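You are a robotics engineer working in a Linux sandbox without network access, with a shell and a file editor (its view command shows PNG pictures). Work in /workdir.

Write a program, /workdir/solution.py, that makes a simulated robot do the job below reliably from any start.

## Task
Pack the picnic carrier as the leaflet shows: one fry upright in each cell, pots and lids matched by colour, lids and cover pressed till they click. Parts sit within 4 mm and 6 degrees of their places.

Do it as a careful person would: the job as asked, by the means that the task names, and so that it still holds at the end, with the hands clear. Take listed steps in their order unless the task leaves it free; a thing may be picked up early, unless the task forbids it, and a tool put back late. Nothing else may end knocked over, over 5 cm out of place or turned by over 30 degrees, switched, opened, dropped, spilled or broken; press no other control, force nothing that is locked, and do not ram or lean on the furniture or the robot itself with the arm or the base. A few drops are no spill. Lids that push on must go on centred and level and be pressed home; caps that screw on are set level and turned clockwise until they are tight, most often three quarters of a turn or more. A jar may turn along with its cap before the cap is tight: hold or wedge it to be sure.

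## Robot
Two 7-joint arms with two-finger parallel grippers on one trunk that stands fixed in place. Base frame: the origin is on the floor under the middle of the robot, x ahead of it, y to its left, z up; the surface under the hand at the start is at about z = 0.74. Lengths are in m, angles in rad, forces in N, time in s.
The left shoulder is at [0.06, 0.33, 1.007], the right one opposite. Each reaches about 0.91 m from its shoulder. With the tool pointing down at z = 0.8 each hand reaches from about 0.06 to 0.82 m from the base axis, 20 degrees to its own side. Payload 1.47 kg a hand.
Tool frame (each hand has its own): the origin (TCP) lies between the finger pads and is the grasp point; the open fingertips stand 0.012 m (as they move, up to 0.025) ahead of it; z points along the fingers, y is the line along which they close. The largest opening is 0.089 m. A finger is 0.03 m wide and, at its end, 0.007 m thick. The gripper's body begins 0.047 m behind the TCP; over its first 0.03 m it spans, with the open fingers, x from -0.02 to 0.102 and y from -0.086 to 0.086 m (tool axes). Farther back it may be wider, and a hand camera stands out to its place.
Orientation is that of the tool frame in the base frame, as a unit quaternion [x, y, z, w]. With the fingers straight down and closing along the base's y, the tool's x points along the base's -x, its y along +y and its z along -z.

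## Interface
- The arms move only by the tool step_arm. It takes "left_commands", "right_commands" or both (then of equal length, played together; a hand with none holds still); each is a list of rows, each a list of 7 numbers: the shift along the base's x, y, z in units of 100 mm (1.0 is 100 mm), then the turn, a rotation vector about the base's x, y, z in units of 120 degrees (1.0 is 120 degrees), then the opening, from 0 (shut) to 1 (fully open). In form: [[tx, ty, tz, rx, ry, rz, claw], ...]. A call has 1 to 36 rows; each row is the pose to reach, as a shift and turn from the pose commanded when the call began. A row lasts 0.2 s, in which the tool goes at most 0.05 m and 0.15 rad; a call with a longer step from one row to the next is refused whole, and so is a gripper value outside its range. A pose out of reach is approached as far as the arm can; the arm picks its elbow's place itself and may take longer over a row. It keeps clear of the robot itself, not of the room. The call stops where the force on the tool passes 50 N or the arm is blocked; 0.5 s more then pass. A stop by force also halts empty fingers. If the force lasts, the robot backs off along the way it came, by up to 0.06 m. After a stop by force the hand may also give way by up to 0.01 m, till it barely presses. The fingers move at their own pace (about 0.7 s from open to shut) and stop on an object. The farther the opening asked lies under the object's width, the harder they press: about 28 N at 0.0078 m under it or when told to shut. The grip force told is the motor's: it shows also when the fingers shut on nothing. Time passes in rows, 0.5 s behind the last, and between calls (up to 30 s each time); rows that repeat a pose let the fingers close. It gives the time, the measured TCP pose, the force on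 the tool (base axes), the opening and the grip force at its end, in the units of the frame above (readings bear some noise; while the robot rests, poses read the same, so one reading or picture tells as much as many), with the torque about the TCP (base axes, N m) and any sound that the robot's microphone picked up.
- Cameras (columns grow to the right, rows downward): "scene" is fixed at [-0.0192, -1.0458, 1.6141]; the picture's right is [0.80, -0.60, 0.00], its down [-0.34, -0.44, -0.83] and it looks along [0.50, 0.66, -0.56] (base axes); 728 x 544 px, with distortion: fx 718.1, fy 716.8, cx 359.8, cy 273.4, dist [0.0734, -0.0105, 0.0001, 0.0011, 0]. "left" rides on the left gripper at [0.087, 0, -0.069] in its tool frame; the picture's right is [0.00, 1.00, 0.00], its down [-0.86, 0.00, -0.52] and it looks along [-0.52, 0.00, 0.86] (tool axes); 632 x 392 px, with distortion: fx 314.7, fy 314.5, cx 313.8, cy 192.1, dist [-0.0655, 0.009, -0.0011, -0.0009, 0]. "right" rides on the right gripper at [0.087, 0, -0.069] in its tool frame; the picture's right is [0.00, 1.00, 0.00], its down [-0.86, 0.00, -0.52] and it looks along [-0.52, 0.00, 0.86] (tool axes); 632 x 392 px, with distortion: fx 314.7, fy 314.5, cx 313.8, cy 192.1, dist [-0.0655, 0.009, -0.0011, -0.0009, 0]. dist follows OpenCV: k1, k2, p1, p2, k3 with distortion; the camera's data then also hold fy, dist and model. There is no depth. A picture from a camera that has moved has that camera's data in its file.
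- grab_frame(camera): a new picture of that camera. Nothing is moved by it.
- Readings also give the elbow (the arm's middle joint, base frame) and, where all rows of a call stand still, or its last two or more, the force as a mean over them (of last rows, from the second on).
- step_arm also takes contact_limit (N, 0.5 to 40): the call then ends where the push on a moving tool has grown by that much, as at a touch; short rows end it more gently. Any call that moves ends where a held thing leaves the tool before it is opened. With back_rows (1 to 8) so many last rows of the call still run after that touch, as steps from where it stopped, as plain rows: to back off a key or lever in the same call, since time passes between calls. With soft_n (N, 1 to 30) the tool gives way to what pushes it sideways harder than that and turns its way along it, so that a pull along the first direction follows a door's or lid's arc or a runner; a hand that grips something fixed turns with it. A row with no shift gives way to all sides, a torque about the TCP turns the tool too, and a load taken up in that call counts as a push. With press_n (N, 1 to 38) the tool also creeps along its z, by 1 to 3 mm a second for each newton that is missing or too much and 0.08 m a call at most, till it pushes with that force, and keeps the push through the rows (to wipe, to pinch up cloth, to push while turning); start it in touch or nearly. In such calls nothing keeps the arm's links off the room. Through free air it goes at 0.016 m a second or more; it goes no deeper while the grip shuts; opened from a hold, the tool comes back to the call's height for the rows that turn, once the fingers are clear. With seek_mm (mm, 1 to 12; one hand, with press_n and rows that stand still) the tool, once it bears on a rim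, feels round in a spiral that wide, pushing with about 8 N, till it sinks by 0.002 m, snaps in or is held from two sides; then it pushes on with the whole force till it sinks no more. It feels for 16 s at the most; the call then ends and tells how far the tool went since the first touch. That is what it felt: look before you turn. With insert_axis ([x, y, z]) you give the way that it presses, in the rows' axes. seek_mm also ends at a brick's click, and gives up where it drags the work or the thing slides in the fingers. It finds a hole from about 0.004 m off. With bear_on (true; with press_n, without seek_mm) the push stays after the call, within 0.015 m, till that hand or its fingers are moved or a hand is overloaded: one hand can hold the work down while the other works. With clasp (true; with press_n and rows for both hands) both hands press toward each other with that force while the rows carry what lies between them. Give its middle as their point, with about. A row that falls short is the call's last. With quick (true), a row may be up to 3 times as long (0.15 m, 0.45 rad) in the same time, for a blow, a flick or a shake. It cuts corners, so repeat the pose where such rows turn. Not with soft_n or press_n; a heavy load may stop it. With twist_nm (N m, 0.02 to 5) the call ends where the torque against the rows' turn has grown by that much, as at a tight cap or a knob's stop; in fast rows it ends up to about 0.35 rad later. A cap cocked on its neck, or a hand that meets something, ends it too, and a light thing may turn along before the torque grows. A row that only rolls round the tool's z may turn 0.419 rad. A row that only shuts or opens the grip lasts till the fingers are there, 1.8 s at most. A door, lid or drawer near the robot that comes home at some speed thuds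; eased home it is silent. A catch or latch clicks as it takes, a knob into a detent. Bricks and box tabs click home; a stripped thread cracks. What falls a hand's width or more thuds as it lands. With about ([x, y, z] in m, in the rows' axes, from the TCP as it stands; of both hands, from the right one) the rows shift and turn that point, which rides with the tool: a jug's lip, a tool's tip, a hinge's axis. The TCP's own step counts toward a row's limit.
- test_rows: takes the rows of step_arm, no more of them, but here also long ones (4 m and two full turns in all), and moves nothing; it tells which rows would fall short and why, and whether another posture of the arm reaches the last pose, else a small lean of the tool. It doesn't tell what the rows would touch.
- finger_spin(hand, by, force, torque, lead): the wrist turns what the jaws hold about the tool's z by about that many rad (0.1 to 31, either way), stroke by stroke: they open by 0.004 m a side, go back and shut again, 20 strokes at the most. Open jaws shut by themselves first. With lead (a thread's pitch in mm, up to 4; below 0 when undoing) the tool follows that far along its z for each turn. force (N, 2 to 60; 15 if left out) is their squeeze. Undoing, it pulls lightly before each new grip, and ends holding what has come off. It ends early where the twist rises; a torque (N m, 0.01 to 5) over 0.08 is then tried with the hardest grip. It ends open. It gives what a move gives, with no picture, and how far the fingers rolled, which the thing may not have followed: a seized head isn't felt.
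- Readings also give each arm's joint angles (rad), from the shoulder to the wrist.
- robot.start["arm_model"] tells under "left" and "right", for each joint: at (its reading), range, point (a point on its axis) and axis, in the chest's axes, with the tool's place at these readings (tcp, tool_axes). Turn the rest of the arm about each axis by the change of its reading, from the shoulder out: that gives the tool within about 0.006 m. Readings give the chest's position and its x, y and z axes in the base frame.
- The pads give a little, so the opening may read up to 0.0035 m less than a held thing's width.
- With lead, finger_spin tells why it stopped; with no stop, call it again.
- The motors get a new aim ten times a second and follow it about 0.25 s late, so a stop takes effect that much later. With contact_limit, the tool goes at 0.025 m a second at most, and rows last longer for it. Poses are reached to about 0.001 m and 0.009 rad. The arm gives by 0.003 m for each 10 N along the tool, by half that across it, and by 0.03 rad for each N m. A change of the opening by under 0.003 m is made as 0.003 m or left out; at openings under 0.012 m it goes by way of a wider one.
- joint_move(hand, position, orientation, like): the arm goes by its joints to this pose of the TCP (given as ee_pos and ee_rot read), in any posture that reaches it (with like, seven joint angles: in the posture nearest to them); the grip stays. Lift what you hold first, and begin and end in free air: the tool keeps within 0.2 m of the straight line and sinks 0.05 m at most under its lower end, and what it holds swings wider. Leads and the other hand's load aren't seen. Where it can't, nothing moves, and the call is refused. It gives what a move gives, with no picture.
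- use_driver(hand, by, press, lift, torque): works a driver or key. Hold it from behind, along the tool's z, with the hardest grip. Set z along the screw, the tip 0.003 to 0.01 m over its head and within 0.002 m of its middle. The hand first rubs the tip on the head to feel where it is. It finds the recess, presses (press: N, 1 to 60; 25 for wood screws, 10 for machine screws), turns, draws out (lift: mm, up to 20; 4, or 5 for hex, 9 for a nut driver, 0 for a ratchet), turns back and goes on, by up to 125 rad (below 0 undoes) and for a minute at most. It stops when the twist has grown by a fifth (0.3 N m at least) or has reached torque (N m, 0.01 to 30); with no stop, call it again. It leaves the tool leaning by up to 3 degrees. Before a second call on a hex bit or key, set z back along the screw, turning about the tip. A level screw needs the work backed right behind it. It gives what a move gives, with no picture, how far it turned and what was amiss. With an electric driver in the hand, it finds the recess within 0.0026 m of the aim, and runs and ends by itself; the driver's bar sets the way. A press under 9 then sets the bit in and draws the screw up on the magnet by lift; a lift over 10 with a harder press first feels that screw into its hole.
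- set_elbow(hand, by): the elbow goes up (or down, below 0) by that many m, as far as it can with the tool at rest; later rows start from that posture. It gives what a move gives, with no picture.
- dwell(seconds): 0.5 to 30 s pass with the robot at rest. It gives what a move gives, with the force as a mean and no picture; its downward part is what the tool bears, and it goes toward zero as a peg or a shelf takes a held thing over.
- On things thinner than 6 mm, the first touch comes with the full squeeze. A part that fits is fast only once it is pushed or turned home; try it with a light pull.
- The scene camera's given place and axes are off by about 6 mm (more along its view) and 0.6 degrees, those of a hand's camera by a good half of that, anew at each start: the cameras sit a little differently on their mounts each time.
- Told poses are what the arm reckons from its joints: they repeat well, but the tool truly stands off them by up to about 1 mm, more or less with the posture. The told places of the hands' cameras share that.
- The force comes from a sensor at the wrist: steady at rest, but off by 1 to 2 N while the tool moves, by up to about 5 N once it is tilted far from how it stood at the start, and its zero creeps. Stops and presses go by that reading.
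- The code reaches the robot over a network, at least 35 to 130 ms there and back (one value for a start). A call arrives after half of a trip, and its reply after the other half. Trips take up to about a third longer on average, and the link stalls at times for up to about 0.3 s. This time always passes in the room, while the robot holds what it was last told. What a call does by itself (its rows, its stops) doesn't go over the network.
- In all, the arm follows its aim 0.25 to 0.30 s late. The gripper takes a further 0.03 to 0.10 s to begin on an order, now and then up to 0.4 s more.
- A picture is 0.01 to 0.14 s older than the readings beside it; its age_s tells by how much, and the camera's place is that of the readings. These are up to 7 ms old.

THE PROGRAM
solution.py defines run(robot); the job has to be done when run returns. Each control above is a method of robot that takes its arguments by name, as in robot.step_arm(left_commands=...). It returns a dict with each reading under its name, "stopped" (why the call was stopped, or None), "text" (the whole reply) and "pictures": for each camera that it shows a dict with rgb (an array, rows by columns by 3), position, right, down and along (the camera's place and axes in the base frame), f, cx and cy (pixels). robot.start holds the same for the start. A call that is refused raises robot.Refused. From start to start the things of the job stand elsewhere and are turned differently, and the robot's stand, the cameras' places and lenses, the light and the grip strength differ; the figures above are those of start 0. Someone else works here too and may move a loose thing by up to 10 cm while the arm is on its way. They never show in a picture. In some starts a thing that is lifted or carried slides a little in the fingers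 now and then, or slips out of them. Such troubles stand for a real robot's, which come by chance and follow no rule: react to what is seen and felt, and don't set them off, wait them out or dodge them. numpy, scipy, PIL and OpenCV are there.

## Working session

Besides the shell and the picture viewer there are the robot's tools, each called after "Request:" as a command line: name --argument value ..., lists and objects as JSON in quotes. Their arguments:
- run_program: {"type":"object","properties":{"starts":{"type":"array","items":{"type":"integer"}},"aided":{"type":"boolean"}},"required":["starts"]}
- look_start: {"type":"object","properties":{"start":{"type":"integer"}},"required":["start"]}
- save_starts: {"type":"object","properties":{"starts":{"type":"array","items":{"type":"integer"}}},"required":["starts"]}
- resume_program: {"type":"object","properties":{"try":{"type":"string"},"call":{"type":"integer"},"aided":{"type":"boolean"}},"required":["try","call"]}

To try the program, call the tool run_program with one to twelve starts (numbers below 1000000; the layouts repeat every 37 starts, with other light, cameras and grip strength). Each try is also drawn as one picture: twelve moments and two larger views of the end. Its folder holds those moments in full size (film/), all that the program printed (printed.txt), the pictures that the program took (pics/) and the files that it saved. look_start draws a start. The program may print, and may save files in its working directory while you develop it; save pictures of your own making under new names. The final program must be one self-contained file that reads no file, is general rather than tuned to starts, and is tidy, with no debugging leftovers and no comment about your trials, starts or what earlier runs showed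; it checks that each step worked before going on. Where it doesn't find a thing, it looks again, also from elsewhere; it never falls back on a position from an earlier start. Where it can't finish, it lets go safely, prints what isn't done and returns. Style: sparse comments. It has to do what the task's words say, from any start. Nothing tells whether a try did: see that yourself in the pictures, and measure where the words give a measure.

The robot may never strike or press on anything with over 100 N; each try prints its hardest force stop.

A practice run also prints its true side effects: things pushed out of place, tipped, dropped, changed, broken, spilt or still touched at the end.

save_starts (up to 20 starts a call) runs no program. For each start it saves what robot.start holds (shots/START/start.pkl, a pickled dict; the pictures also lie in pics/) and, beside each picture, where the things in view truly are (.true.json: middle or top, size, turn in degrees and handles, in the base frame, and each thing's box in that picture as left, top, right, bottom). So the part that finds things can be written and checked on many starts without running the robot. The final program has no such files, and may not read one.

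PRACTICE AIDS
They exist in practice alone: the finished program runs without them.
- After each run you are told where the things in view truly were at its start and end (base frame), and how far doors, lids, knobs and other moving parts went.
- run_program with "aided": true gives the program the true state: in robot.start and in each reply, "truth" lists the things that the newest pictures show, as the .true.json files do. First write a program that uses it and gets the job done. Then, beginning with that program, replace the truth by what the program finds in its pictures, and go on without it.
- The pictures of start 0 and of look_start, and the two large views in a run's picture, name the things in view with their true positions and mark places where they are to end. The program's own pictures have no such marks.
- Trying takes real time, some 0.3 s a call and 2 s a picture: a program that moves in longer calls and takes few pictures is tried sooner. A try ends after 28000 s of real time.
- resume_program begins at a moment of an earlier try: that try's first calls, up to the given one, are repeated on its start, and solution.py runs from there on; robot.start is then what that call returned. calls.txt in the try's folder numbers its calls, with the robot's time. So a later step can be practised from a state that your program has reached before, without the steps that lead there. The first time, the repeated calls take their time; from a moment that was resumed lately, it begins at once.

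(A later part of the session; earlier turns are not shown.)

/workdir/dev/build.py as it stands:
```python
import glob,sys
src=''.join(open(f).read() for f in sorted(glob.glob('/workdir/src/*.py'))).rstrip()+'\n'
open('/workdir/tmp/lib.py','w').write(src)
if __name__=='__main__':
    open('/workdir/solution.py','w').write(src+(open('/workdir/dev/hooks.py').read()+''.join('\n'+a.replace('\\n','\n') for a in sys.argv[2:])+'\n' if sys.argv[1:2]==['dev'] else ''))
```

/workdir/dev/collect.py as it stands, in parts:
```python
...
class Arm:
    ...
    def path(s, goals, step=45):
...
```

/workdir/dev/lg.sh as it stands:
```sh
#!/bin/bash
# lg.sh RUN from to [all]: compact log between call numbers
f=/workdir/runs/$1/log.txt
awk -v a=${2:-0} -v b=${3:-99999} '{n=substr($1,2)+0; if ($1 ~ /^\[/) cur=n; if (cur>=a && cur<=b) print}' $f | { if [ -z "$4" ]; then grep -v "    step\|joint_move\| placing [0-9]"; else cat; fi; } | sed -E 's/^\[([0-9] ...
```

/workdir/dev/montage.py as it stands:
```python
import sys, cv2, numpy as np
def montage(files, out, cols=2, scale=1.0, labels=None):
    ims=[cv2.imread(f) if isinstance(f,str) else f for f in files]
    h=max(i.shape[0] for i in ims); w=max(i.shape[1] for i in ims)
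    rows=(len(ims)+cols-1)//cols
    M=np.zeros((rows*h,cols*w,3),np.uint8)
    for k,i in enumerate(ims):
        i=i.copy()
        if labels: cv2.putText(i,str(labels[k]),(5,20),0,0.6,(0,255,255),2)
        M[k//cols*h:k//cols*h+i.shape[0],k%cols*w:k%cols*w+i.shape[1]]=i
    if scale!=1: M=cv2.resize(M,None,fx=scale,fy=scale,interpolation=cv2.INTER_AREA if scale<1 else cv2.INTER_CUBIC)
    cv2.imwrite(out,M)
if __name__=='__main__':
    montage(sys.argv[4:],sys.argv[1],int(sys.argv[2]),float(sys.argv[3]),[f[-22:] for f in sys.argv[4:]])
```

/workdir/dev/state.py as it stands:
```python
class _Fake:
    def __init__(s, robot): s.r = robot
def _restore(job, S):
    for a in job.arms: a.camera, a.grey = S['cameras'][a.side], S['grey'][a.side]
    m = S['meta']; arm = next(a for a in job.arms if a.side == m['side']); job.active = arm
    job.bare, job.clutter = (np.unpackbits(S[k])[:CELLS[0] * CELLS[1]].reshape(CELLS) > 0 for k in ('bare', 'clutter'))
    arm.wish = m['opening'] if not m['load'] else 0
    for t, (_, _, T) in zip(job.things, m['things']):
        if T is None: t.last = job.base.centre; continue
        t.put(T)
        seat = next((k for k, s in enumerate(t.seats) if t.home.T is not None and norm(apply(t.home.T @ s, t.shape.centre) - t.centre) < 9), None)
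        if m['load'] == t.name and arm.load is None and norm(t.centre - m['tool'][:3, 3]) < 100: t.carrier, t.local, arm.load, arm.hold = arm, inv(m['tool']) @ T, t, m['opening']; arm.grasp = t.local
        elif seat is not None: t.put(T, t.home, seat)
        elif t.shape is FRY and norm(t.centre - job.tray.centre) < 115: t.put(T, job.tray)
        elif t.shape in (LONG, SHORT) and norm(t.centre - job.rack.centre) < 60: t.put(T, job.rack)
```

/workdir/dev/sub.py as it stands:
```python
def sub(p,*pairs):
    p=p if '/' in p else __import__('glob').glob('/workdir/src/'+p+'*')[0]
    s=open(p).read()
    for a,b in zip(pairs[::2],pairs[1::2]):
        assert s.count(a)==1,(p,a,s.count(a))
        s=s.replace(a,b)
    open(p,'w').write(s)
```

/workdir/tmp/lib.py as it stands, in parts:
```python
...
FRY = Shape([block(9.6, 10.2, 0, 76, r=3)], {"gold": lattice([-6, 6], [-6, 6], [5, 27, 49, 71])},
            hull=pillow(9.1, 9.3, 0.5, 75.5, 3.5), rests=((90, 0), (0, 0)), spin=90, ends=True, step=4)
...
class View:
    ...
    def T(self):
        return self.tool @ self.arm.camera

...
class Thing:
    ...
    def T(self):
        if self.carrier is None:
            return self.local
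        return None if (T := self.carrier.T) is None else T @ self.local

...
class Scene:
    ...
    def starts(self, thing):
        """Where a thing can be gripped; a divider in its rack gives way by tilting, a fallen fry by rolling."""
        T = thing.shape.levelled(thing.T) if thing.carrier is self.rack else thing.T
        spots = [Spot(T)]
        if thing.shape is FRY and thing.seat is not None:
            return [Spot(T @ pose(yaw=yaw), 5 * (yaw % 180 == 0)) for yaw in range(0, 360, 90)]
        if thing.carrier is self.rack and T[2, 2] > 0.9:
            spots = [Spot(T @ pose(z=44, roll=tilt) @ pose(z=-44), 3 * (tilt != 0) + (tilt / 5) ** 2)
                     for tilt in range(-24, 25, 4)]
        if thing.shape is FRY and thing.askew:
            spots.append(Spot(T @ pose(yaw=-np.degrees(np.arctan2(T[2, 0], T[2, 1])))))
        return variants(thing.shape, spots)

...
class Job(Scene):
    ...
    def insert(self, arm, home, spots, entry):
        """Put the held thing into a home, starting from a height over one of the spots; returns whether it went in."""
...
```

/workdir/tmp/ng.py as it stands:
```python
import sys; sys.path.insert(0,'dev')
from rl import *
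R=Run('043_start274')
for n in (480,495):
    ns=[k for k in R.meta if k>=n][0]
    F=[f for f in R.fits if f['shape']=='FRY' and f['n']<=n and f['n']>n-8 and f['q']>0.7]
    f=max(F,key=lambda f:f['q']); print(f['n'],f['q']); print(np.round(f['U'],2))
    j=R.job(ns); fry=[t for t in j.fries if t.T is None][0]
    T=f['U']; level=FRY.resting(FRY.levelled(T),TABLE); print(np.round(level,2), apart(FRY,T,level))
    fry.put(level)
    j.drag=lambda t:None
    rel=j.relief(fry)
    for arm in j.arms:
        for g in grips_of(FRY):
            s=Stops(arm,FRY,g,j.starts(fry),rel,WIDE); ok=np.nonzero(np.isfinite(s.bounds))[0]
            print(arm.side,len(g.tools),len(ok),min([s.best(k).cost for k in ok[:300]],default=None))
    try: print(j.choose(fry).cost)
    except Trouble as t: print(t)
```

```bash
cd /workdir && python - <<'E'
import sys; sys.path.insert(0,'dev')
from sub import sub
sub('50','''        if thing.shape is FRY and thing.askew:
''','''        if thing.shape is FRY and thing.carrier is None and abs(T[2, 2]) < 0.98:
''')
E
python dev/build.py dev 'MAX_TROUBLE=14' && python tmp/ng.py | grep -v "^ \[\|^\[\["; for r in 267 268 272 276; do echo == $r; grep -n "TROUBLE\|RECOVERED\|PARK\|DRAG" runs/043_start$r/log.txt | cut -c1-150 | head -12; done
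```

```text
475 0.7723351060015938
left 2960 748 0.001957416465780626
left 570 0 None
right 2960 916 0.010592702290252198
right 570 0 None
12.023897272910325
490 0.7858424630063077
left 2960 692 0.0006561369263497088
left 570 0 None
right 2960 898 0.0002523711036049139
right 570 0 None
12.527901186289242
== 267
394:[289 553s] TROUBLE the long divider left the fingers
408:[300 580s] RECOVERED (666.9 245.1 763.8 yaw -142.8 tilt 106.0) 26.1s
409:[300 580s]   plan left cost 10.8 w 50 pick[1.5 lean -17 bear -137 slack 45 open 65] place[0.3 lean -15 bear -94 slack 60 open 59 seat None drop 0.
417:[307 602s]   plan left cost 10.8 w 50 pick[1.4 lean -17 bear -137 slack 45 open 65] place[0.4 lean -15 bear -94 slack 60 open 59 seat None drop 0.
433:[318 629s]   plan left cost 27.2 w 50 pick[1.0 lean -30 bear -92 slack 52 open 65] place[16.2 lean 60 bear -14 slack 295 open 59 seat None drop 0.
438:[323 635s]   plan left cost 27.2 w 50 pick[1.0 lean -30 bear -92 slack 51 open 65] place[16.2 lean 60 bear -14 slack 295 open 59 seat None drop 0.
470:[350 684s] TROUBLE the long divider is not where it was
487:[361 708s] RECOVERED (656.2 260.2 793.1 yaw -15.5 tilt 89.8) 23.2s
== 268
131:[117 228s] TROUBLE the grip on the yellow pot missed
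144:[129 245s] RECOVERED (600.9 -215.5 740.0 yaw -0.3 tilt 0.0) 16.7s
== 272
309:[231 439s] TROUBLE the ice pack left the fingers
323:[242 459s] RECOVERED (441.1 313.4 750.0 yaw 95.0 tilt 90.0) 19.2s
== 276
300:[225 416s] TROUBLE the ice pack left the fingers
314:[236 435s] RECOVERED (515.0 355.9 766.8 yaw 52.6 tilt 90.0) 18.1s
532:[386 745s] TROUBLE the fry left the fingers
553:[399 778s] RECOVERED (622.3 335.7 763.2 yaw -153.0 tilt 93.5) 23.4s
```

Request:
run_program --starts '[284,285,286,288,289,290,293,294,333,334,335,377]'

```text
start 284: the program ran to its end; ended at 1045 s after 579 calls; force stops 0; side effects: none; picture: runs/044_start284/film.png
truly, at the start (base frame, m): carrier base middle [0.517, -0.104, 0.754], turned -33.0 degrees; mayonnaise pot middle [0.641, -0.304, 0.761], turned -67.0 degrees; horseradish pot middle [0.604, -0.452, 0.761], turned 109.0 degrees; mustard pot middle [0.552, -0.293, 0.761], turned 114.0 degrees; ice pack middle [0.467, 0.192, 0.771], turned -169.0 degrees; parmesan shaker middle [0.675, -0.115, 0.773], turned -154.0 degrees; fry holder middle [0.492, 0.08, 0.765], turned -90.0 degrees; long divider middle [0.648, 0.082, 0.771], turned -92.0 degrees; short divider middle [0.608, 0.083, 0.771], turned -92.0 degrees; short divider middle [0.568, 0.084, 0.771], turned -92.0 degrees; zucchini fry middle [0.631, 0.326, 0.762], turned -104.0 degrees; zucchini fry middle [0.619, 0.287, 0.762], turned -111.0 degrees; zucchini fry middle [0.604, 0.239, 0.762], turned -105.0 degrees; zucchini fry middle [0.735, 0.298, 0.762], turned -109.0 degrees; zucchini fry middle [0.72, 0.25, 0.762], turned -103.0 degrees; zucchini fry middle [0.707, 0.208, 0.762], turned -107.0 degrees
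truly, at the end (base frame, m): carrier base middle [0.524, -0.1, 0.754], turned -33.0 degrees; horseradish pot middle [0.544, -0.069, 0.767], turned 105.0 degrees; mustard pot middle [0.59, -0.099, 0.767], turned 126.0 degrees; ice pack middle [0.567, -0.132, 0.777], turned 147.0 degrees; parmesan shaker middle [0.547, -0.163, 0.779], turned -157.0 degrees; fry holder middle [0.485, -0.106, 0.771], turned 147.0 degrees; long divider middle [0.486, -0.106, 0.775], turned 147.0 degrees; short divider middle [0.499, -0.115, 0.775], turned -123.0 degrees; short divider middle [0.472, -0.096, 0.775], turned -123.0 degrees; zucchini fry middle [0.447, -0.101, 0.788], turned 146.0 degrees; zucchini fry middle [0.494, -0.091, 0.788], turned -33.0 degrees; zucchini fry middle [0.476, -0.12, 0.788], turned 147.0 degrees; zucchini fry middle [0.467, -0.074, 0.788], turned -34.0 degrees; zucchini fry middle [0.504, -0.138, 0.788], turned 146.0 degrees; zucchini fry middle [0.522, -0.11, 0.788], turned -34.0 degrees; white pot lid middle [0.499, -0.039, 0.786], turned -116.0 degrees
579 the carrier is packed

start 285: the program ran to its end; ended at 1667 s after 909 calls; force stops 0; side effects: none; picture: runs/044_start285/film.png
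truly, at the start (base frame, m): carrier base middle [0.575, 0.031, 0.754], turned -99.0 degrees; mayonnaise pot middle [0.593, -0.211, 0.761], turned -63.0 degrees; horseradish pot middle [0.635, -0.315, 0.761], turned -75.0 degrees; mustard pot middle [0.588, -0.134, 0.761], turned 112.0 degrees; ice pack middle [0.433, 0.313, 0.771], turned -101.0 degrees; parmesan shaker middle [0.711, -0.005, 0.773], turned 170.0 degrees; fry holder middle [0.518, 0.21, 0.765], turned -1.0 degrees; long divider middle [0.703, 0.21, 0.771], turned -100.0 degrees; short divider middle [0.664, 0.217, 0.771], turned -100.0 degrees; short divider middle [0.625, 0.224, 0.771], turned -100.0 degrees; zucchini fry middle [0.543, 0.435, 0.762], turned -92.0 degrees; zucchini fry middle [0.539, 0.394, 0.762], turned -99.0 degrees; zucchini fry middle [0.535, 0.344, 0.762], turned -93.0 degrees; zucchini fry middle [0.651, 0.43, 0.762], turned -97.0 degrees; zucchini fry middle [0.646, 0.38, 0.762], turned -91.0 degrees; zucchini fry middle [0.643, 0.337, 0.762], turned -95.0 degrees
truly, at the end (base frame, m): carrier base middle [0.585, 0.035, 0.754], turned -100.0 degrees; mustard pot middle [0.612, -0.026, 0.767], turned -37.0 degrees; ice pack middle [0.572, -0.018, 0.777], turned -99.0 degrees; parmesan shaker middle [0.536, -0.011, 0.779], turned 175.0 degrees; fry holder middle [0.562, 0.068, 0.771], turned -100.0 degrees; long divider middle [0.562, 0.068, 0.775], turned -100.0 degrees; short divider middle [0.565, 0.085, 0.775], turned -10.0 degrees; short divider middle [0.559, 0.052, 0.775], turned 170.0 degrees; zucchini fry middle [0.55, 0.103, 0.788], turned 172.0 degrees; zucchini fry middle [0.545, 0.071, 0.788], turned -9.0 degrees; zucchini fry middle [0.579, 0.066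, 0.788], turned -10.0 degrees; zucchini fry middle [0.54, 0.038, 0.788], turned 171.0 degrees; zucchini fry middle [0.583, 0.1, 0.788], turned -10.0 degrees; zucchini fry middle [0.573, 0.032, 0.788], turned 170.0 degrees; white pot lid middle [0.63, 0.082, 0.786], turned -150.0 degrees; purple pot lid middle [0.621, 0.028, 0.786], turned 60.0 degrees
78 the grip on the white pot missed
106 the white pot is not where it was
167 the yellow pot left the fingers
439 the fry left the fingers
549 the fry is not where it was
693 the fry is not where it was
754 the fry does not sit right
909 the carrier is packed

start 286: the program ran to its end; ended at 1145 s after 622 calls; force stops 0; side effects: none; picture: runs/044_start286/film.png
truly, at the start (base frame, m): carrier base middle [0.645, 0.09, 0.754], turned -90.0 degrees; mayonnaise pot middle [0.59, -0.16, 0.761], turned -90.0 degrees; horseradish pot middle [0.678, -0.207, 0.761], turned -178.0 degrees; mustard pot middle [0.709, -0.136, 0.761], turned -24.0 degrees; ice pack middle [0.513, 0.261, 0.771], turned -63.0 degrees; parmesan shaker middle [0.778, 0.056, 0.773], turned -30.0 degrees; fry holder middle [0.497, 0.047, 0.765], turned -21.0 degrees; long divider middle [0.696, 0.252, 0.771], turned -119.0 degrees; short divider middle [0.661, 0.271, 0.771], turned -119.0 degrees; short divider middle [0.626, 0.291, 0.771], turned -119.0 degrees; zucchini fry middle [0.679, 0.497, 0.762], turned -93.0 degrees; zucchini fry middle [0.675, 0.456, 0.762], turned -100.0 degrees; zucchini fry middle [0.67, 0.406, 0.762], turned -94.0 degrees; zucchini fry middle [0.787, 0.49, 0.762], turned -98.0 degrees; zucchini fry middle [0.782, 0.44, 0.762], turned -92.0 degrees; zucchini fry middle [0.777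, 0.397, 0.762], turned -96.0 degrees
truly, at the end (base frame, m): carrier base middle [0.652, 0.087, 0.754], turned -90.0 degrees; mayonnaise pot middle [0.689, 0.142, 0.767], turned 0.0 degrees; horseradish pot middle [0.689, 0.087, 0.767], turned -130.0 degrees; mustard pot middle [0.689, 0.032, 0.767], turned 119.0 degrees; ice pack middle [0.649, 0.034, 0.777], turned -90.0 degrees; parmesan shaker middle [0.612, 0.034, 0.779], turned -30.0 degrees; fry holder middle [0.625, 0.116, 0.771], turned -90.0 degrees; long divider middle [0.626, 0.116, 0.775], turned -90.0 degrees; short divider middle [0.626, 0.133, 0.775], turned 0.0 degrees; short divider middle [0.626, 0.1, 0.775], turned 180.0 degrees; zucchini fry middle [0.609, 0.083, 0.788], turned 180.0 degrees; zucchini fry middle [0.642, 0.151, 0.788], turned 0.0 degrees; zucchini fry middle [0.608, 0.117, 0.788], turned -180.0 degrees; zucchini fry middle [0.641, 0.084, 0.788], turned -180.0 degrees; zucchini fry middle [0.608, 0.151, 0.788], turned 1.0 degrees; zucchini fry middle [0.642, 0.117, 0.788], turned 180.0 degrees
99 the purple pot left the fingers
143 the yellow pot left the fingers
622 the carrier is packed

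start 288: the program ran to its end; ended at 974 s after 559 calls; force stops 0; side effects: none; picture: runs/044_start288/film.png
truly, at the start (base frame, m): carrier base middle [0.579, -0.084, 0.754], turned 80.0 degrees; mayonnaise pot middle [0.652, -0.328, 0.761], turned 46.0 degrees; horseradish pot middle [0.587, -0.422, 0.761], turned -107.0 degrees; mustard pot middle [0.72, -0.207, 0.761], turned -97.0 degrees; ice pack middle [0.52, 0.236, 0.771], turned -82.0 degrees; parmesan shaker middle [0.515, -0.51, 0.773], turned -4.0 degrees; fry holder middle [0.502, 0.123, 0.765], turned -85.0 degrees; long divider middle [0.692, 0.092, 0.771], turned -83.0 degrees; short divider middle [0.653, 0.087, 0.771], turned -83.0 degrees; short divider middle [0.613, 0.083, 0.771], turned -83.0 degrees; zucchini fry middle [0.631, 0.303, 0.762], turned -69.0 degrees; zucchini fry middle [0.643, 0.264, 0.762], turned -76.0 degrees; zucchini fry middle [0.658, 0.216, 0.762], turned -70.0 degrees; zucchini fry middle [0.732, 0.339, 0.762], turned -74.0 degrees; zucchini fry middle [0.748, 0.292, 0.762], turned -68.0 degrees; zucchini fry middle [0.761, 0.251, 0.762], turned -72.0 degrees
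truly, at the end (base frame, m): carrier base middle [0.552, -0.066, 0.754], turned 80.0 degrees; mayonnaise pot middle [0.506, -0.113, 0.767], turned 67.0 degrees; horseradish pot middle [0.515, -0.06, 0.767], turned -87.0 degrees; mustard pot middle [0.526, -0.005, 0.767], turned -77.0 degrees; ice pack middle [0.565, -0.014, 0.777], turned -100.0 degrees; parmesan shaker middle [0.602, -0.02, 0.779], turned 46.0 degrees; fry holder middle [0.575, -0.101, 0.771], turned -100.0 degrees; long divider middle [0.575, -0.101, 0.775], turned -100.0 degrees; short divider middle [0.578, -0.085, 0.775], turned -11.0 degrees; short divider middle [0.572, -0.117, 0.775], turned -10.0 degrees; zucchini fry middle [0.591, -0.102, 0.788], turned -10.0 degrees; zucchini fry middle [0.597, -0.071, 0.788], turned -11.0 degrees; zucchini fry middle [0.585, -0.137, 0.788], turned 170.0 degrees; zucchini fry middle [0.563, -0.066, 0.788], turned -10.0 degrees; zucchini fry middle [0.552, -0.131, 0.788], turned -10.0 degrees; zucchini fry middle [0.558, -0.098, 0.788], turned -10.0 degrees
559 the carrier is packed

start 289: the program ran to its end; ended at 1093 s after 590 calls; force stops 0; side effects: none; picture: runs/044_start289/film.png
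truly, at the start (base frame, m): carrier base middle [0.622, -0.027, 0.754], turned 151.0 degrees; mayonnaise pot middle [0.565, -0.264, 0.761], turned -112.0 degrees; horseradish pot middle [0.51, -0.387, 0.761], turned 156.0 degrees; mustard pot middle [0.532, -0.19, 0.761], turned -65.0 degrees; ice pack middle [0.491, 0.272, 0.771], turned 54.0 degrees; parmesan shaker middle [0.44, -0.044, 0.773], turned 48.0 degrees; fry holder middle [0.509, 0.158, 0.765], turned 3.0 degrees; long divider middle [0.711, 0.17, 0.771], turned -95.0 degrees; short divider middle [0.672, 0.174, 0.771], turned -95.0 degrees; short divider middle [0.632, 0.178, 0.771], turned -95.0 degrees; zucchini fry middle [0.662, 0.418, 0.762], turned -99.0 degrees; zucchini fry middle [0.653, 0.377, 0.762], turned -106.0 degrees; zucchini fry middle [0.643, 0.329, 0.762], turned -100.0 degrees; zucchini fry middle [0.768, 0.398, 0.762], turned -104.0 degrees; zucchini fry middle [0.758, 0.349, 0.762], turned -98.0 degrees; zucchini fry middle [0.748, 0.307, 0.762], turned -102.0 degrees
truly, at the end (base frame, m): carrier base middle [0.63, -0.023, 0.754], turned 152.0 degrees; mayonnaise pot middle [0.66, -0.082, 0.767], turned -94.0 degrees; mustard pot middle [0.564, -0.029, 0.767], turned -48.0 degrees; ice pack middle [0.584, 0.006, 0.777], turned -29.0 degrees; parmesan shaker middle [0.602, 0.039, 0.779], turned 49.0 degrees; fry holder middle [0.671, -0.013, 0.771], turned 152.0 degrees; long divider middle [0.671, -0.012, 0.775], turned -28.0 degrees; short divider middle [0.657, -0.005, 0.775], turned -118.0 degrees; short divider middle [0.686, -0.021, 0.775], turned -118.0 degrees; zucchini fry middle [0.662, -0.027, 0.788], turned -29.0 degrees; zucchini fry middle [0.633,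 -0.011, 0.788], turned 151.0 degrees; zucchini fry middle [0.65, 0.019, 0.788], turned 151.0 degrees; zucchini fry middle [0.706, -0.014, 0.788], turned 150.0 degrees; zucchini fry middle [0.692, -0.043, 0.788], turned 152.0 degrees; zucchini fry middle [0.679, 0.003, 0.788], turned 153.0 degrees; white pot lid middle [0.66, -0.082, 0.786], turned 10.0 degrees
590 the carrier is packed

start 290: the program ran to its end; ended at 965 s after 533 calls; force stops 0; side effects: none; picture: runs/044_start290/film.png
truly, at the start (base frame, m): carrier base middle [0.562, -0.121, 0.754], turned 38.0 degrees; mayonnaise pot middle [0.616, -0.325, 0.761], turned 0.0 degrees; horseradish pot middle [0.531, -0.367, 0.761], turned -115.0 degrees; mustard pot middle [0.539, -0.297, 0.761], turned -82.0 degrees; ice pack middle [0.408, 0.214, 0.771], turned -77.0 degrees; parmesan shaker middle [0.406, -0.203, 0.773], turned -104.0 degrees; fry holder middle [0.449, 0.076, 0.765], turned 90.0 degrees; long divider middle [0.645, 0.08, 0.771], turned -93.0 degrees; short divider middle [0.605, 0.082, 0.771], turned -93.0 degrees; short divider middle [0.565, 0.084, 0.771], turned -93.0 degrees; zucchini fry middle [0.637, 0.316, 0.762], turned -87.0 degrees; zucchini fry middle [0.637, 0.274, 0.762], turned -94.0 degrees; zucchini fry middle [0.637, 0.224, 0.762], turned -88.0 degrees; zucchini fry middle [0.745, 0.319, 0.762], turned -92.0 degrees; zucchini fry middle [0.745, 0.269, 0.762], turned -86.0 degrees; zucchini fry middle [0.745, 0.226, 0.762], turned -90.0 degrees
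truly, at the end (base frame, m): carrier base middle [0.569, -0.117, 0.754], turned 38.0 degrees; mustard pot middle [0.59, -0.054, 0.767], turned -59.0 degrees; ice pack middle [0.613, -0.087, 0.777], turned -143.0 degrees; parmesan shaker middle [0.636, -0.117, 0.779], turned -97.0 degrees; fry holder middle [0.563, -0.157, 0.771], turned 38.0 degrees; long divider middle [0.563, -0.157, 0.775], turned -142.0 degrees; short divider middle [0.576, -0.147, 0.775], turned -53.0 degrees; short divider middle [0.55, -0.167, 0.775], turned -52.0 degrees; zucchini fry middle [0.551, -0.145, 0.788], turned 127.0 degrees; zucchini fry middle [0.579, -0.124, 0.788], turned 129.0 degrees; zucchini fry middle [0.526, -0.164, 0.788], turned 128.0 degrees; zucchini fry middle [0.548, -0.19, 0.788], turned 127.0 degrees; zucchini fry middle [0.574, -0.17, 0.788], turned 127.0 degrees; zucchini fry middle [0.599, -0.149, 0.788], turned 128.0 degrees; white pot lid middle [0.502, -0.121, 0.786], turned 95.0 degrees; purple pot lid middle [0.546, -0.088, 0.786], turned -16.0 degrees
533 the carrier is packed

start 293: the program ran to its end; ended at 1121 s after 620 calls; force stops 0; side effects: none; picture: runs/044_start293/film.png
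truly, at the start (base frame, m): carrier base middle [0.605, 0.088, 0.754], turned -16.0 degrees; mayonnaise pot middle [0.604, -0.194, 0.761], turned -94.0 degrees; horseradish pot middle [0.494, -0.248, 0.761], turned -115.0 degrees; mustard pot middle [0.519, -0.055, 0.761], turned -22.0 degrees; ice pack middle [0.452, 0.181, 0.771], turned 112.0 degrees; parmesan shaker middle [0.635, -0.11, 0.773], turned 34.0 degrees; fry holder middle [0.508, 0.321, 0.765], turned -156.0 degrees; long divider middle [0.701, 0.28, 0.771], turned -75.0 degrees; short divider middle [0.662, 0.269, 0.771], turned -75.0 degrees; short divider middle [0.624, 0.259, 0.771], turned -75.0 degrees; zucchini fry middle [0.511, 0.526, 0.762], turned -87.0 degrees; zucchini fry middle [0.511, 0.485, 0.762], turned -94.0 degrees; zucchini fry middle [0.512, 0.435, 0.762], turned -88.0 degrees; zucchini fry middle [0.619, 0.53, 0.762], turned -92.0 degrees; zucchini fry middle [0.619, 0.48, 0.762], turned -86.0 degrees; zucchini fry middle [0.62, 0.437, 0.762], turned -90.0 degrees
truly, at the end (base frame, m): carrier base middle [0.611, 0.086, 0.754], turned -16.0 degrees; mayonnaise pot middle [0.568, 0.137, 0.767], turned -65.0 degrees; horseradish pot middle [0.621, 0.122, 0.767], turned -70.0 degrees; mustard pot middle [0.674, 0.107, 0.767], turned -9.0 degrees; ice pack middle [0.662, 0.067, 0.777], turned 164.0 degrees; parmesan shaker middle [0.652, 0.032, 0.779], turned 48.0 degrees; fry holder middle [0.575, 0.067, 0.771], turned 164.0 degrees; long divider middle [0.575, 0.067, 0.775], turned -16.0 degrees; short divider middle [0.559, 0.071, 0.775], turned -106.0 degrees; short divider middle [0.591, 0.062, 0.775], turned -106.0 degrees; zucchini fry middle [0.58, 0.083,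 0.788], turned -104.0 degrees; zucchini fry middle [0.537, 0.062, 0.788], turned -106.0 degrees; zucchini fry middle [0.57, 0.052, 0.788], turned -16.0 degrees; zucchini fry middle [0.602, 0.041, 0.788], turned 164.0 degrees; zucchini fry middle [0.548, 0.092, 0.788], turned -105.0 degrees; zucchini fry middle [0.612, 0.073, 0.788], turned -15.0 degrees
513 the left arm did not get there. 
620 the carrier is packed

start 294: the program ran to its end; ended at 1014 s after 548 calls; force stops 0; side effects: none; picture: runs/044_start294/film.png
truly, at the start (base frame, m): carrier base middle [0.634, 0.024, 0.754], turned 36.0 degrees; mayonnaise pot middle [0.56, -0.265, 0.761], turned 98.0 degrees; horseradish pot middle [0.615, -0.347, 0.761], turned -111.0 degrees; mustard pot middle [0.547, -0.137, 0.761], turned -91.0 degrees; ice pack middle [0.468, 0.461, 0.771], turned -74.0 degrees; parmesan shaker middle [0.472, -0.068, 0.773], turned 18.0 degrees; fry holder middle [0.48, 0.247, 0.765], turned -30.0 degrees; long divider middle [0.689, 0.261, 0.771], turned -96.0 degrees; short divider middle [0.649, 0.265, 0.771], turned -96.0 degrees; short divider middle [0.609, 0.269, 0.771], turned -96.0 degrees; zucchini fry middle [0.582, 0.455, 0.762], turned -84.0 degrees; zucchini fry middle [0.584, 0.414, 0.762], turned -91.0 degrees; zucchini fry middle [0.587, 0.364, 0.762], turned -85.0 degrees; zucchini fry middle [0.689, 0.464, 0.762], turned -89.0 degrees; zucchini fry middle [0.692, 0.414, 0.762], turned -83.0 degrees; zucchini fry middle [0.695, 0.371, 0.762], turned -87.0 degrees
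truly, at the end (base frame, m): carrier base middle [0.639, 0.025, 0.754], turned 35.0 degrees; mayonnaise pot middle [0.573, 0.024, 0.767], turned 118.0 degrees; mustard pot middle [0.663, 0.088, 0.767], turned -86.0 degrees; ice pack middle [0.686, 0.053, 0.777], turned -145.0 degrees; parmesan shaker middle [0.707, 0.022, 0.779], turned 39.0 degrees; fry holder middle [0.631, -0.016, 0.771], turned 35.0 degrees; long divider middle [0.631, -0.016, 0.775], turned -145.0 degrees; short divider middle [0.618, -0.026, 0.775], turned 125.0 degrees; short divider middle [0.644, -0.007, 0.775], turned -55.0 degrees; zucchini fry middle [0.641, -0.028, 0.788], turned -144.0 degrees; zucchini fry middle [0.612, -0.049, 0.788], turned 125.0 degrees; zucchini fry middle [0.622, 0.0, 0.788], turned -145.0 degrees; zucchini fry middle [0.594, -0.02, 0.788], turned 125.0 degrees; zucchini fry middle [0.669, -0.008, 0.788], turned 126.0 degrees; zucchini fry middle [0.648, 0.016, 0.788], turned 126.0 degrees; white pot lid middle [0.574, 0.023, 0.787], turned -165.0 degrees
548 the carrier is packed

start 333: the program ran to its end; ended at 1148 s after 663 calls; force stops 0; side effects: none; picture: runs/044_start333/film.png
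truly, at the start (base frame, m): carrier base middle [0.651, 0.017, 0.754], turned 90.0 degrees; mayonnaise pot middle [0.499, -0.277, 0.761], turned -90.0 degrees; horseradish pot middle [0.567, -0.292, 0.761], turned -140.0 degrees; mustard pot middle [0.537, -0.12, 0.761], turned -112.0 degrees; ice pack middle [0.475, 0.304, 0.771], turned 134.0 degrees; parmesan shaker middle [0.659, -0.137, 0.773], turned 143.0 degrees; fry holder middle [0.492, 0.139, 0.765], turned 144.0 degrees; long divider middle [0.728, 0.172, 0.771], turned -104.0 degrees; short divider middle [0.69, 0.182, 0.771], turned -104.0 degrees; short divider middle [0.651, 0.191, 0.771], turned -104.0 degrees; zucchini fry middle [0.6, 0.409, 0.762], turned -72.0 degrees; zucchini fry middle [0.611, 0.369, 0.762], turned -79.0 degrees; zucchini fry middle [0.623, 0.32, 0.762], turned -73.0 degrees; zucchini fry middle [0.704, 0.44, 0.762], turned -77.0 degrees; zucchini fry middle [0.716, 0.391, 0.762], turned -71.0 degrees; zucchini fry middle [0.727, 0.349, 0.762], turned -75.0 degrees
truly, at the end (base frame, m): carrier base middle [0.61, 0.021, 0.754], turned 89.0 degrees; ice pack middle [0.615, 0.075, 0.777], turned 89.0 degrees; parmesan shaker middle [0.653, 0.075, 0.779], turned 113.0 degrees; fry holder middle [0.637, -0.01, 0.771], turned 89.0 degrees; long divider middle [0.637, -0.01, 0.775], turned -91.0 degrees; short divider middle [0.637, 0.007, 0.775], turned -1.0 degrees; short divider middle [0.637, -0.026, 0.775], turned 179.0 degrees; zucchini fry middle [0.655, -0.011, 0.788], turned 0.0 degrees; zucchini fry middle [0.654, 0.023, 0.788], turned -1.0 degrees; zucchini fry middle [0.653, -0.042, 0.788], turned 179.0 degrees; zucchini fry middle [0.621, -0.01, 0.788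], turned 89.0 degrees; zucchini fry middle [0.621, 0.024, 0.788], turned 0.0 degrees; zucchini fry middle [0.62, -0.043, 0.788], turned -92.0 degrees; white pot lid middle [0.573, -0.033, 0.786], turned -33.0 degrees; purple pot lid middle [0.574, 0.022, 0.787], turned 101.0 degrees; yellow pot lid middle [0.575, 0.077, 0.786], turned 101.0 degrees
373 the fry does not sit right
663 the carrier is packed

start 334: the program ran to its end; ended at 963 s after 537 calls; force stops 0; side effects: none; picture: runs/044_start334/film.png
truly, at the start (base frame, m): carrier base middle [0.533, -0.048, 0.754], turned -98.0 degrees; mayonnaise pot middle [0.424, -0.294, 0.761], turned -79.0 degrees; horseradish pot middle [0.43, -0.433, 0.761], turned -113.0 degrees; mustard pot middle [0.567, -0.208, 0.761], turned -85.0 degrees; ice pack middle [0.362, 0.225, 0.771], turned -64.0 degrees; parmesan shaker middle [0.38, -0.14, 0.773], turned 112.0 degrees; fry holder middle [0.37, 0.042, 0.765], turned -118.0 degrees; long divider middle [0.555, 0.118, 0.771], turned -89.0 degrees; short divider middle [0.515, 0.117, 0.771], turned -89.0 degrees; short divider middle [0.475, 0.117, 0.771], turned -89.0 degrees; zucchini fry middle [0.562, 0.343, 0.762], turned -77.0 degrees; zucchini fry middle [0.569, 0.302, 0.762], turned -84.0 degrees; zucchini fry middle [0.577, 0.253, 0.762], turned -78.0 degrees; zucchini fry middle [0.667, 0.364, 0.762], turned -82.0 degrees; zucchini fry middle [0.676, 0.315, 0.762], turned -76.0 degrees; zucchini fry middle [0.683, 0.272, 0.762], turned -80.0 degrees
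truly, at the end (base frame, m): carrier base middle [0.541, -0.047, 0.754], turned -98.0 degrees; horseradish pot middle [0.577, -0.053, 0.767], turned -76.0 degrees; mustard pot middle [0.57, -0.107, 0.767], turned -78.0 degrees; ice pack middle [0.531, -0.101, 0.777], turned -98.0 degrees; parmesan shaker middle [0.493, -0.095, 0.779], turned 118.0 degrees; fry holder middle [0.519, -0.013, 0.771], turned 82.0 degrees; long divider middle [0.519, -0.013, 0.775], turned -98.0 degrees; short divider middle [0.521, 0.003, 0.775], turned -8.0 degrees; short divider middle [0.517, -0.029, 0.775], turned -8.0 degrees; zucchini fry middle [0.536, -0.016, 0.788], turned -97.0 degrees; zucchini fry middle [0.504, -0.011, 0.788], turned -97.0 degrees; zucchini fry middle [0.506, 0.02, 0.788], turned 172.0 degrees; zucchini fry middle [0.498, -0.046, 0.788], turned 172.0 degrees; zucchini fry middle [0.539, 0.016, 0.788], turned -9.0 degrees; zucchini fry middle [0.532, -0.047, 0.788], turned 172.0 degrees; white pot lid middle [0.585, 0.002, 0.786], turned 55.0 degrees
537 the carrier is packed

start 335: the program ran to its end; ended at 993 s after 563 calls; force stops 0; side effects: none; picture: runs/044_start335/film.png
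truly, at the start (base frame, m): carrier base middle [0.658, -0.049, 0.754], turned -92.0 degrees; mayonnaise pot middle [0.558, -0.229, 0.761], turned -69.0 degrees; horseradish pot middle [0.633, -0.357, 0.761], turned 52.0 degrees; mustard pot middle [0.793, -0.079, 0.761], turned 96.0 degrees; ice pack middle [0.476, 0.244, 0.771], turned -135.0 degrees; parmesan shaker middle [0.788, -0.015, 0.773], turned -127.0 degrees; fry holder middle [0.51, 0.095, 0.765], turned 122.0 degrees; long divider middle [0.691, 0.142, 0.771], turned -90.0 degrees; short divider middle [0.651, 0.142, 0.771], turned -90.0 degrees; short divider middle [0.611, 0.142, 0.771], turned -90.0 degrees; zucchini fry middle [0.622, 0.388, 0.762], turned -100.0 degrees; zucchini fry middle [0.613, 0.348, 0.762], turned -107.0 degrees; zucchini fry middle [0.602, 0.299, 0.762], turned -101.0 degrees; zucchini fry middle [0.728, 0.367, 0.762], turned -105.0 degrees; zucchini fry middle [0.717, 0.318, 0.762], turned -99.0 degrees; zucchini fry middle [0.707, 0.276, 0.762], turned -103.0 degrees
truly, at the end (base frame, m): carrier base middle [0.667, -0.045, 0.754], turned -93.0 degrees; horseradish pot middle [0.704, -0.047, 0.767], turned 95.0 degrees; mustard pot middle [0.702, -0.102, 0.767], turned 108.0 degrees; ice pack middle [0.661, -0.1, 0.777], turned 88.0 degrees; parmesan shaker middle [0.625, -0.098, 0.779], turned -130.0 degrees; fry holder middle [0.642, -0.014, 0.771], turned 87.0 degrees; long divider middle [0.642, -0.014, 0.775], turned -93.0 degrees; short divider middle [0.643, 0.003, 0.775], turned -3.0 degrees; short divider middle [0.641, -0.03, 0.775], turned -2.0 degrees; zucchini fry middle [0.657, -0.014, 0.788], turned -92.0 degrees; zucchini fry middle [0.624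, 0.019, 0.788], turned 178.0 degrees; zucchini fry middle [0.624, -0.013, 0.788], turned -3.0 degrees; zucchini fry middle [0.623, -0.046, 0.788], turned -2.0 degrees; zucchini fry middle [0.656, -0.049, 0.788], turned -3.0 degrees; zucchini fry middle [0.66, 0.02, 0.788], turned -2.0 degrees; white pot lid middle [0.707, 0.008, 0.786], turned -21.0 degrees
563 the carrier is packed

start 377: the program ran to its end; ended at 1171 s after 551 calls; force stops 0; side effects: none; picture: runs/044_start377/film.png
truly, at the start (base frame, m): carrier base middle [0.698, -0.093, 0.754], turned -85.0 degrees; mayonnaise pot middle [0.761, -0.34, 0.761], turned -102.0 degrees; horseradish pot middle [0.645, -0.376, 0.761], turned -102.0 degrees; mustard pot middle [0.665, -0.239, 0.761], turned -139.0 degrees; ice pack middle [0.627, 0.048, 0.771], turned -2.0 degrees; parmesan shaker middle [0.573, -0.174, 0.773], turned -28.0 degrees; fry holder middle [0.545, -0.052, 0.765], turned -102.0 degrees; long divider middle [0.825, 0.096, 0.771], turned -100.0 degrees; short divider middle [0.786, 0.103, 0.771], turned -100.0 degrees; short divider middle [0.746, 0.11, 0.771], turned -100.0 degrees; zucchini fry middle [0.605, 0.298, 0.762], turned -82.0 degrees; zucchini fry middle [0.609, 0.257, 0.762], turned -89.0 degrees; zucchini fry middle [0.613, 0.207, 0.762], turned -83.0 degrees; zucchini fry middle [0.712, 0.311, 0.762], turned -87.0 degrees; zucchini fry middle [0.717, 0.261, 0.762], turned -81.0 degrees; zucchini fry middle [0.72, 0.218, 0.762], turned -85.0 degrees
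truly, at the end (base frame, m): carrier base middle [0.656, -0.043, 0.754], turned -85.0 degrees; mayonnaise pot middle [0.688, 0.015, 0.767], turned -127.0 degrees; horseradish pot middle [0.694, -0.039, 0.767], turned -81.0 degrees; mustard pot middle [0.699, -0.094, 0.767], turned -134.0 degrees; ice pack middle [0.659, -0.096, 0.777], turned -85.0 degrees; parmesan shaker middle [0.622, -0.1, 0.779], turned -20.0 degrees; fry holder middle [0.625, -0.015, 0.771], turned 95.0 degrees; long divider middle [0.818, 0.041, 0.756], turned -101.0 degrees; short divider middle [0.796, 0.101, 0.771], turned -101.0 degrees; short divider middle [0.756, 0.109, 0.771], turned -101.0 degrees; zucchini fry middle [0.605, 0.298, 0.762], turned -82.0 degrees; zucchini fry middle [0.609, 0.257, 0.762], turned -89.0 degrees; zucchini fry middle [0.613, 0.207, 0.762], turned -83.0 degrees; zucchini fry middle [0.712, 0.311, 0.762], turned -87.0 degrees; zucchini fry middle [0.717, 0.261, 0.762], turned -81.0 degrees; zucchini fry middle [0.72, 0.218, 0.762], turned -85.0 degrees
216 the grip on the shaker missed
255 the ice pack left the fingers
277 the ice pack left the fingers
363 the long divider left the fingers
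413 the long divider is not to be seen
431 no grip on the long divider
446 no grip on the long divider
461 no grip on the long divider
476 no grip on the long divider
491 no grip on the long divider
506 no grip on the long divider
521 no grip on the long divider
536 no grip on the long divider
551 no grip on the long divider
```

```bash
cd /workdir; W=200 dev/lg.sh 044_start377 350 365 all | head -30; dev/lg.sh 044_start377 365 462 | grep -v "refit FRY\|refit TRAY\|refit SHORT\|refit BASE" | head -50; python dev/rl.py 044_start377 3 520 368:a 371:a 374:a 425:a 428:a 431:a
```

```text
350 step l 22 [680.3 176 876.3] F [0.6, -0.4, -0.2] w 0.0177 q [0.1 0.5 0.1 1.8 0.3 0.6 -1.6] 
351 step l 6 [732.2 146.4 851.3] F [0.4, -0.6, 0.0] w 0.0177 q [0.1 0.7 0.2 1.6 0.3 0.6 -1.8] 
354 step l 8 [802.3 135.1 876] F [0.6, -0.1, -0.1] w 0.0177 q [0.1 0.9 0.1 1 0.2 0.8 -1.7] 
356 refit RACK q 0.64 d [-1.5 -1.7 -0.1] r [0 0 -0.3] 
356 refit LONG q 0.68 d [-0.4 0.1 0] r [-0.1 -0.4 0] 
356 plan left cost 23.7 w 3 pick[21.5 lean 25 bear -86 slack 10 open 18] place[0.3 lean 15 bear -54 slack 103 open 13 seat 0 drop 0]
358 step l 6 [823.7 106.8 839.2] F [0.6, -0.4, 0.1] w 0.0177 q [0.2 1.1 0.1 0.8 0.2 0.9 -1.7] 
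359 step l 14 [824.4 105.6 796.6] F [0.6, -0.5, 0.0] w 0.0177 q [0.2 1.2 0.1 0.8 0.2 0.8 -1.7] 
359 descend short -0.1
360 step l 2 [823.3 106.1 801.9] F [0.6, -0.2, 4.6] w 0.0069 q [0.2 1.2 0.1 0.7 0.2 0.9 -1.7] 
360 took w 6.9 q [0.2 1.2 0.1 0.7 0.2 0.9 -1.7]
361 step l 4 [817.3 107.1 817.8] F [-0.1, 0.1, 0.4] w 0.0032 q [0.2 1.2 0.1 0.8 0.2 0.9 -1.7] 
361 placing 0.3 lean 15 bear -54 slack 101 seat 0 drop 0
362 step l 4 [817.9 106.8 827.6] F [0.7, -0.5, -0.2] w 0.0028 q [0.2 1.1 0.1 0.8 0.2 0.9 -1.7] 
363 step l 16 [737.5 60.8 869.5] F [0.5, -0.3, 0.3] w 0.0 q [0.2 0.8 0.1 1.2 0.2 0.9 -1.4] stopped in row 7 (left hand): the held thing left the tool; the commanded pose is now the 
363 TROUBLE the long divider left the fingers
364 step l 5 [737.6 61.1 894.9] F [0.7, -0.5, -0.3] w 0.0 q [0.2 0.8 0.1 1.2 0.2 0.9 -1.4] 
364 RECOVER long divider
365 step l 11 [663.5 21.3 924.9] F [0.6, -0.4, -0.1] w 0.0 q [0.4 0.8 0.1 1 -0.1 1.4 -1.6] 
374 refit RACK q 0.42 d [4.9 -0.9 0] r [0 0 -0.6] 
374 search RACK 3 4 q 0.61 (795.7 100.8 740.0 yaw -100.5 tilt 0.0)
374 search LONG 3 12 q 0.22 (913.9 64.6 741.5 yaw -98.8 tilt 90.0)
374 search LONG 3 20 q 0.39 (633.4 168.7 759.5 yaw -14.9 tilt 137.6)
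403 refit RACK q 0.55 d [0.6 0 0] 
403 search LONG 8 12 q 0.35 (906.6 52.9 741.5 yaw -99.3 tilt 90.0)
403 search LONG 8 20 q 0.37 (695.9 173.4 765.8 yaw -12.4 tilt 142.1)
413 refit RACK q 0.63 d [-0.8 0.3 0] 
413 search LONG 3 12 q 0.36 (847.1 71.2 741.3 yaw -8.0 tilt 90.0)
413 search LONG 3 20 q 0.37 (710.5 166.9 777.7 yaw 4.3 tilt 154.4)
413 TROUBLE the long divider is not to be seen
417 RECOVER long divider
427 refit RACK q 0.68 d [0 0 0] 
427 search LONG 3 12 q 0.23 (846.2 54.5 741.5 yaw -9.3 tilt 90.0)
427 search LONG 3 20 q 0.84 (800.2 72.7 760.3 yaw -99.0 tilt 90.0)
427 RECOVERED (800.2 72.7 760.3 yaw -99.0 tilt 90.0)
427 DRAG long divider (800.2 72.7 760.3 yaw -99.0 tilt 90.0)
430 descend short 4.6
431 TROUBLE no grip on the long divider
432 RECOVER long divider
442 refit RACK q 0.67 d [-0.2 -0.4 0] 
442 search LONG 3 12 q 0.36 (841.3 41.6 741.8 yaw -11.3 tilt 90.0)
442 search LONG 3 20 q 0.84 (792.9 45.6 756.9 yaw -100.3 tilt 90.7)
442 RECOVERED (792.9 45.6 756.2 yaw -100.0 tilt 90.0)
442 DRAG long divider (792.9 45.6 756.2 yaw -100.0 tilt 90.0)
445 descend short -0.1
446 TROUBLE no grip on the long divider
447 RECOVER long divider
457 refit RACK q 0.66 d [0.3 0.2 0] 
457 search LONG 3 12 q 0.34 (841.8 41.6 741.7 yaw -11.6 tilt 90.0)
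457 search LONG 3 20 q 0.86 (793.2 45.6 757.2 yaw -100.3 tilt 91.3)
457 RECOVERED (793.1 45.6 756.3 yaw -99.8 tilt 90.0)
457 DRAG long divider (793.1 45.6 756.3 yaw -99.8 tilt 90.0)
460 descend short 0.4
461 TROUBLE no grip on the long divider
462 RECOVER long divider
```

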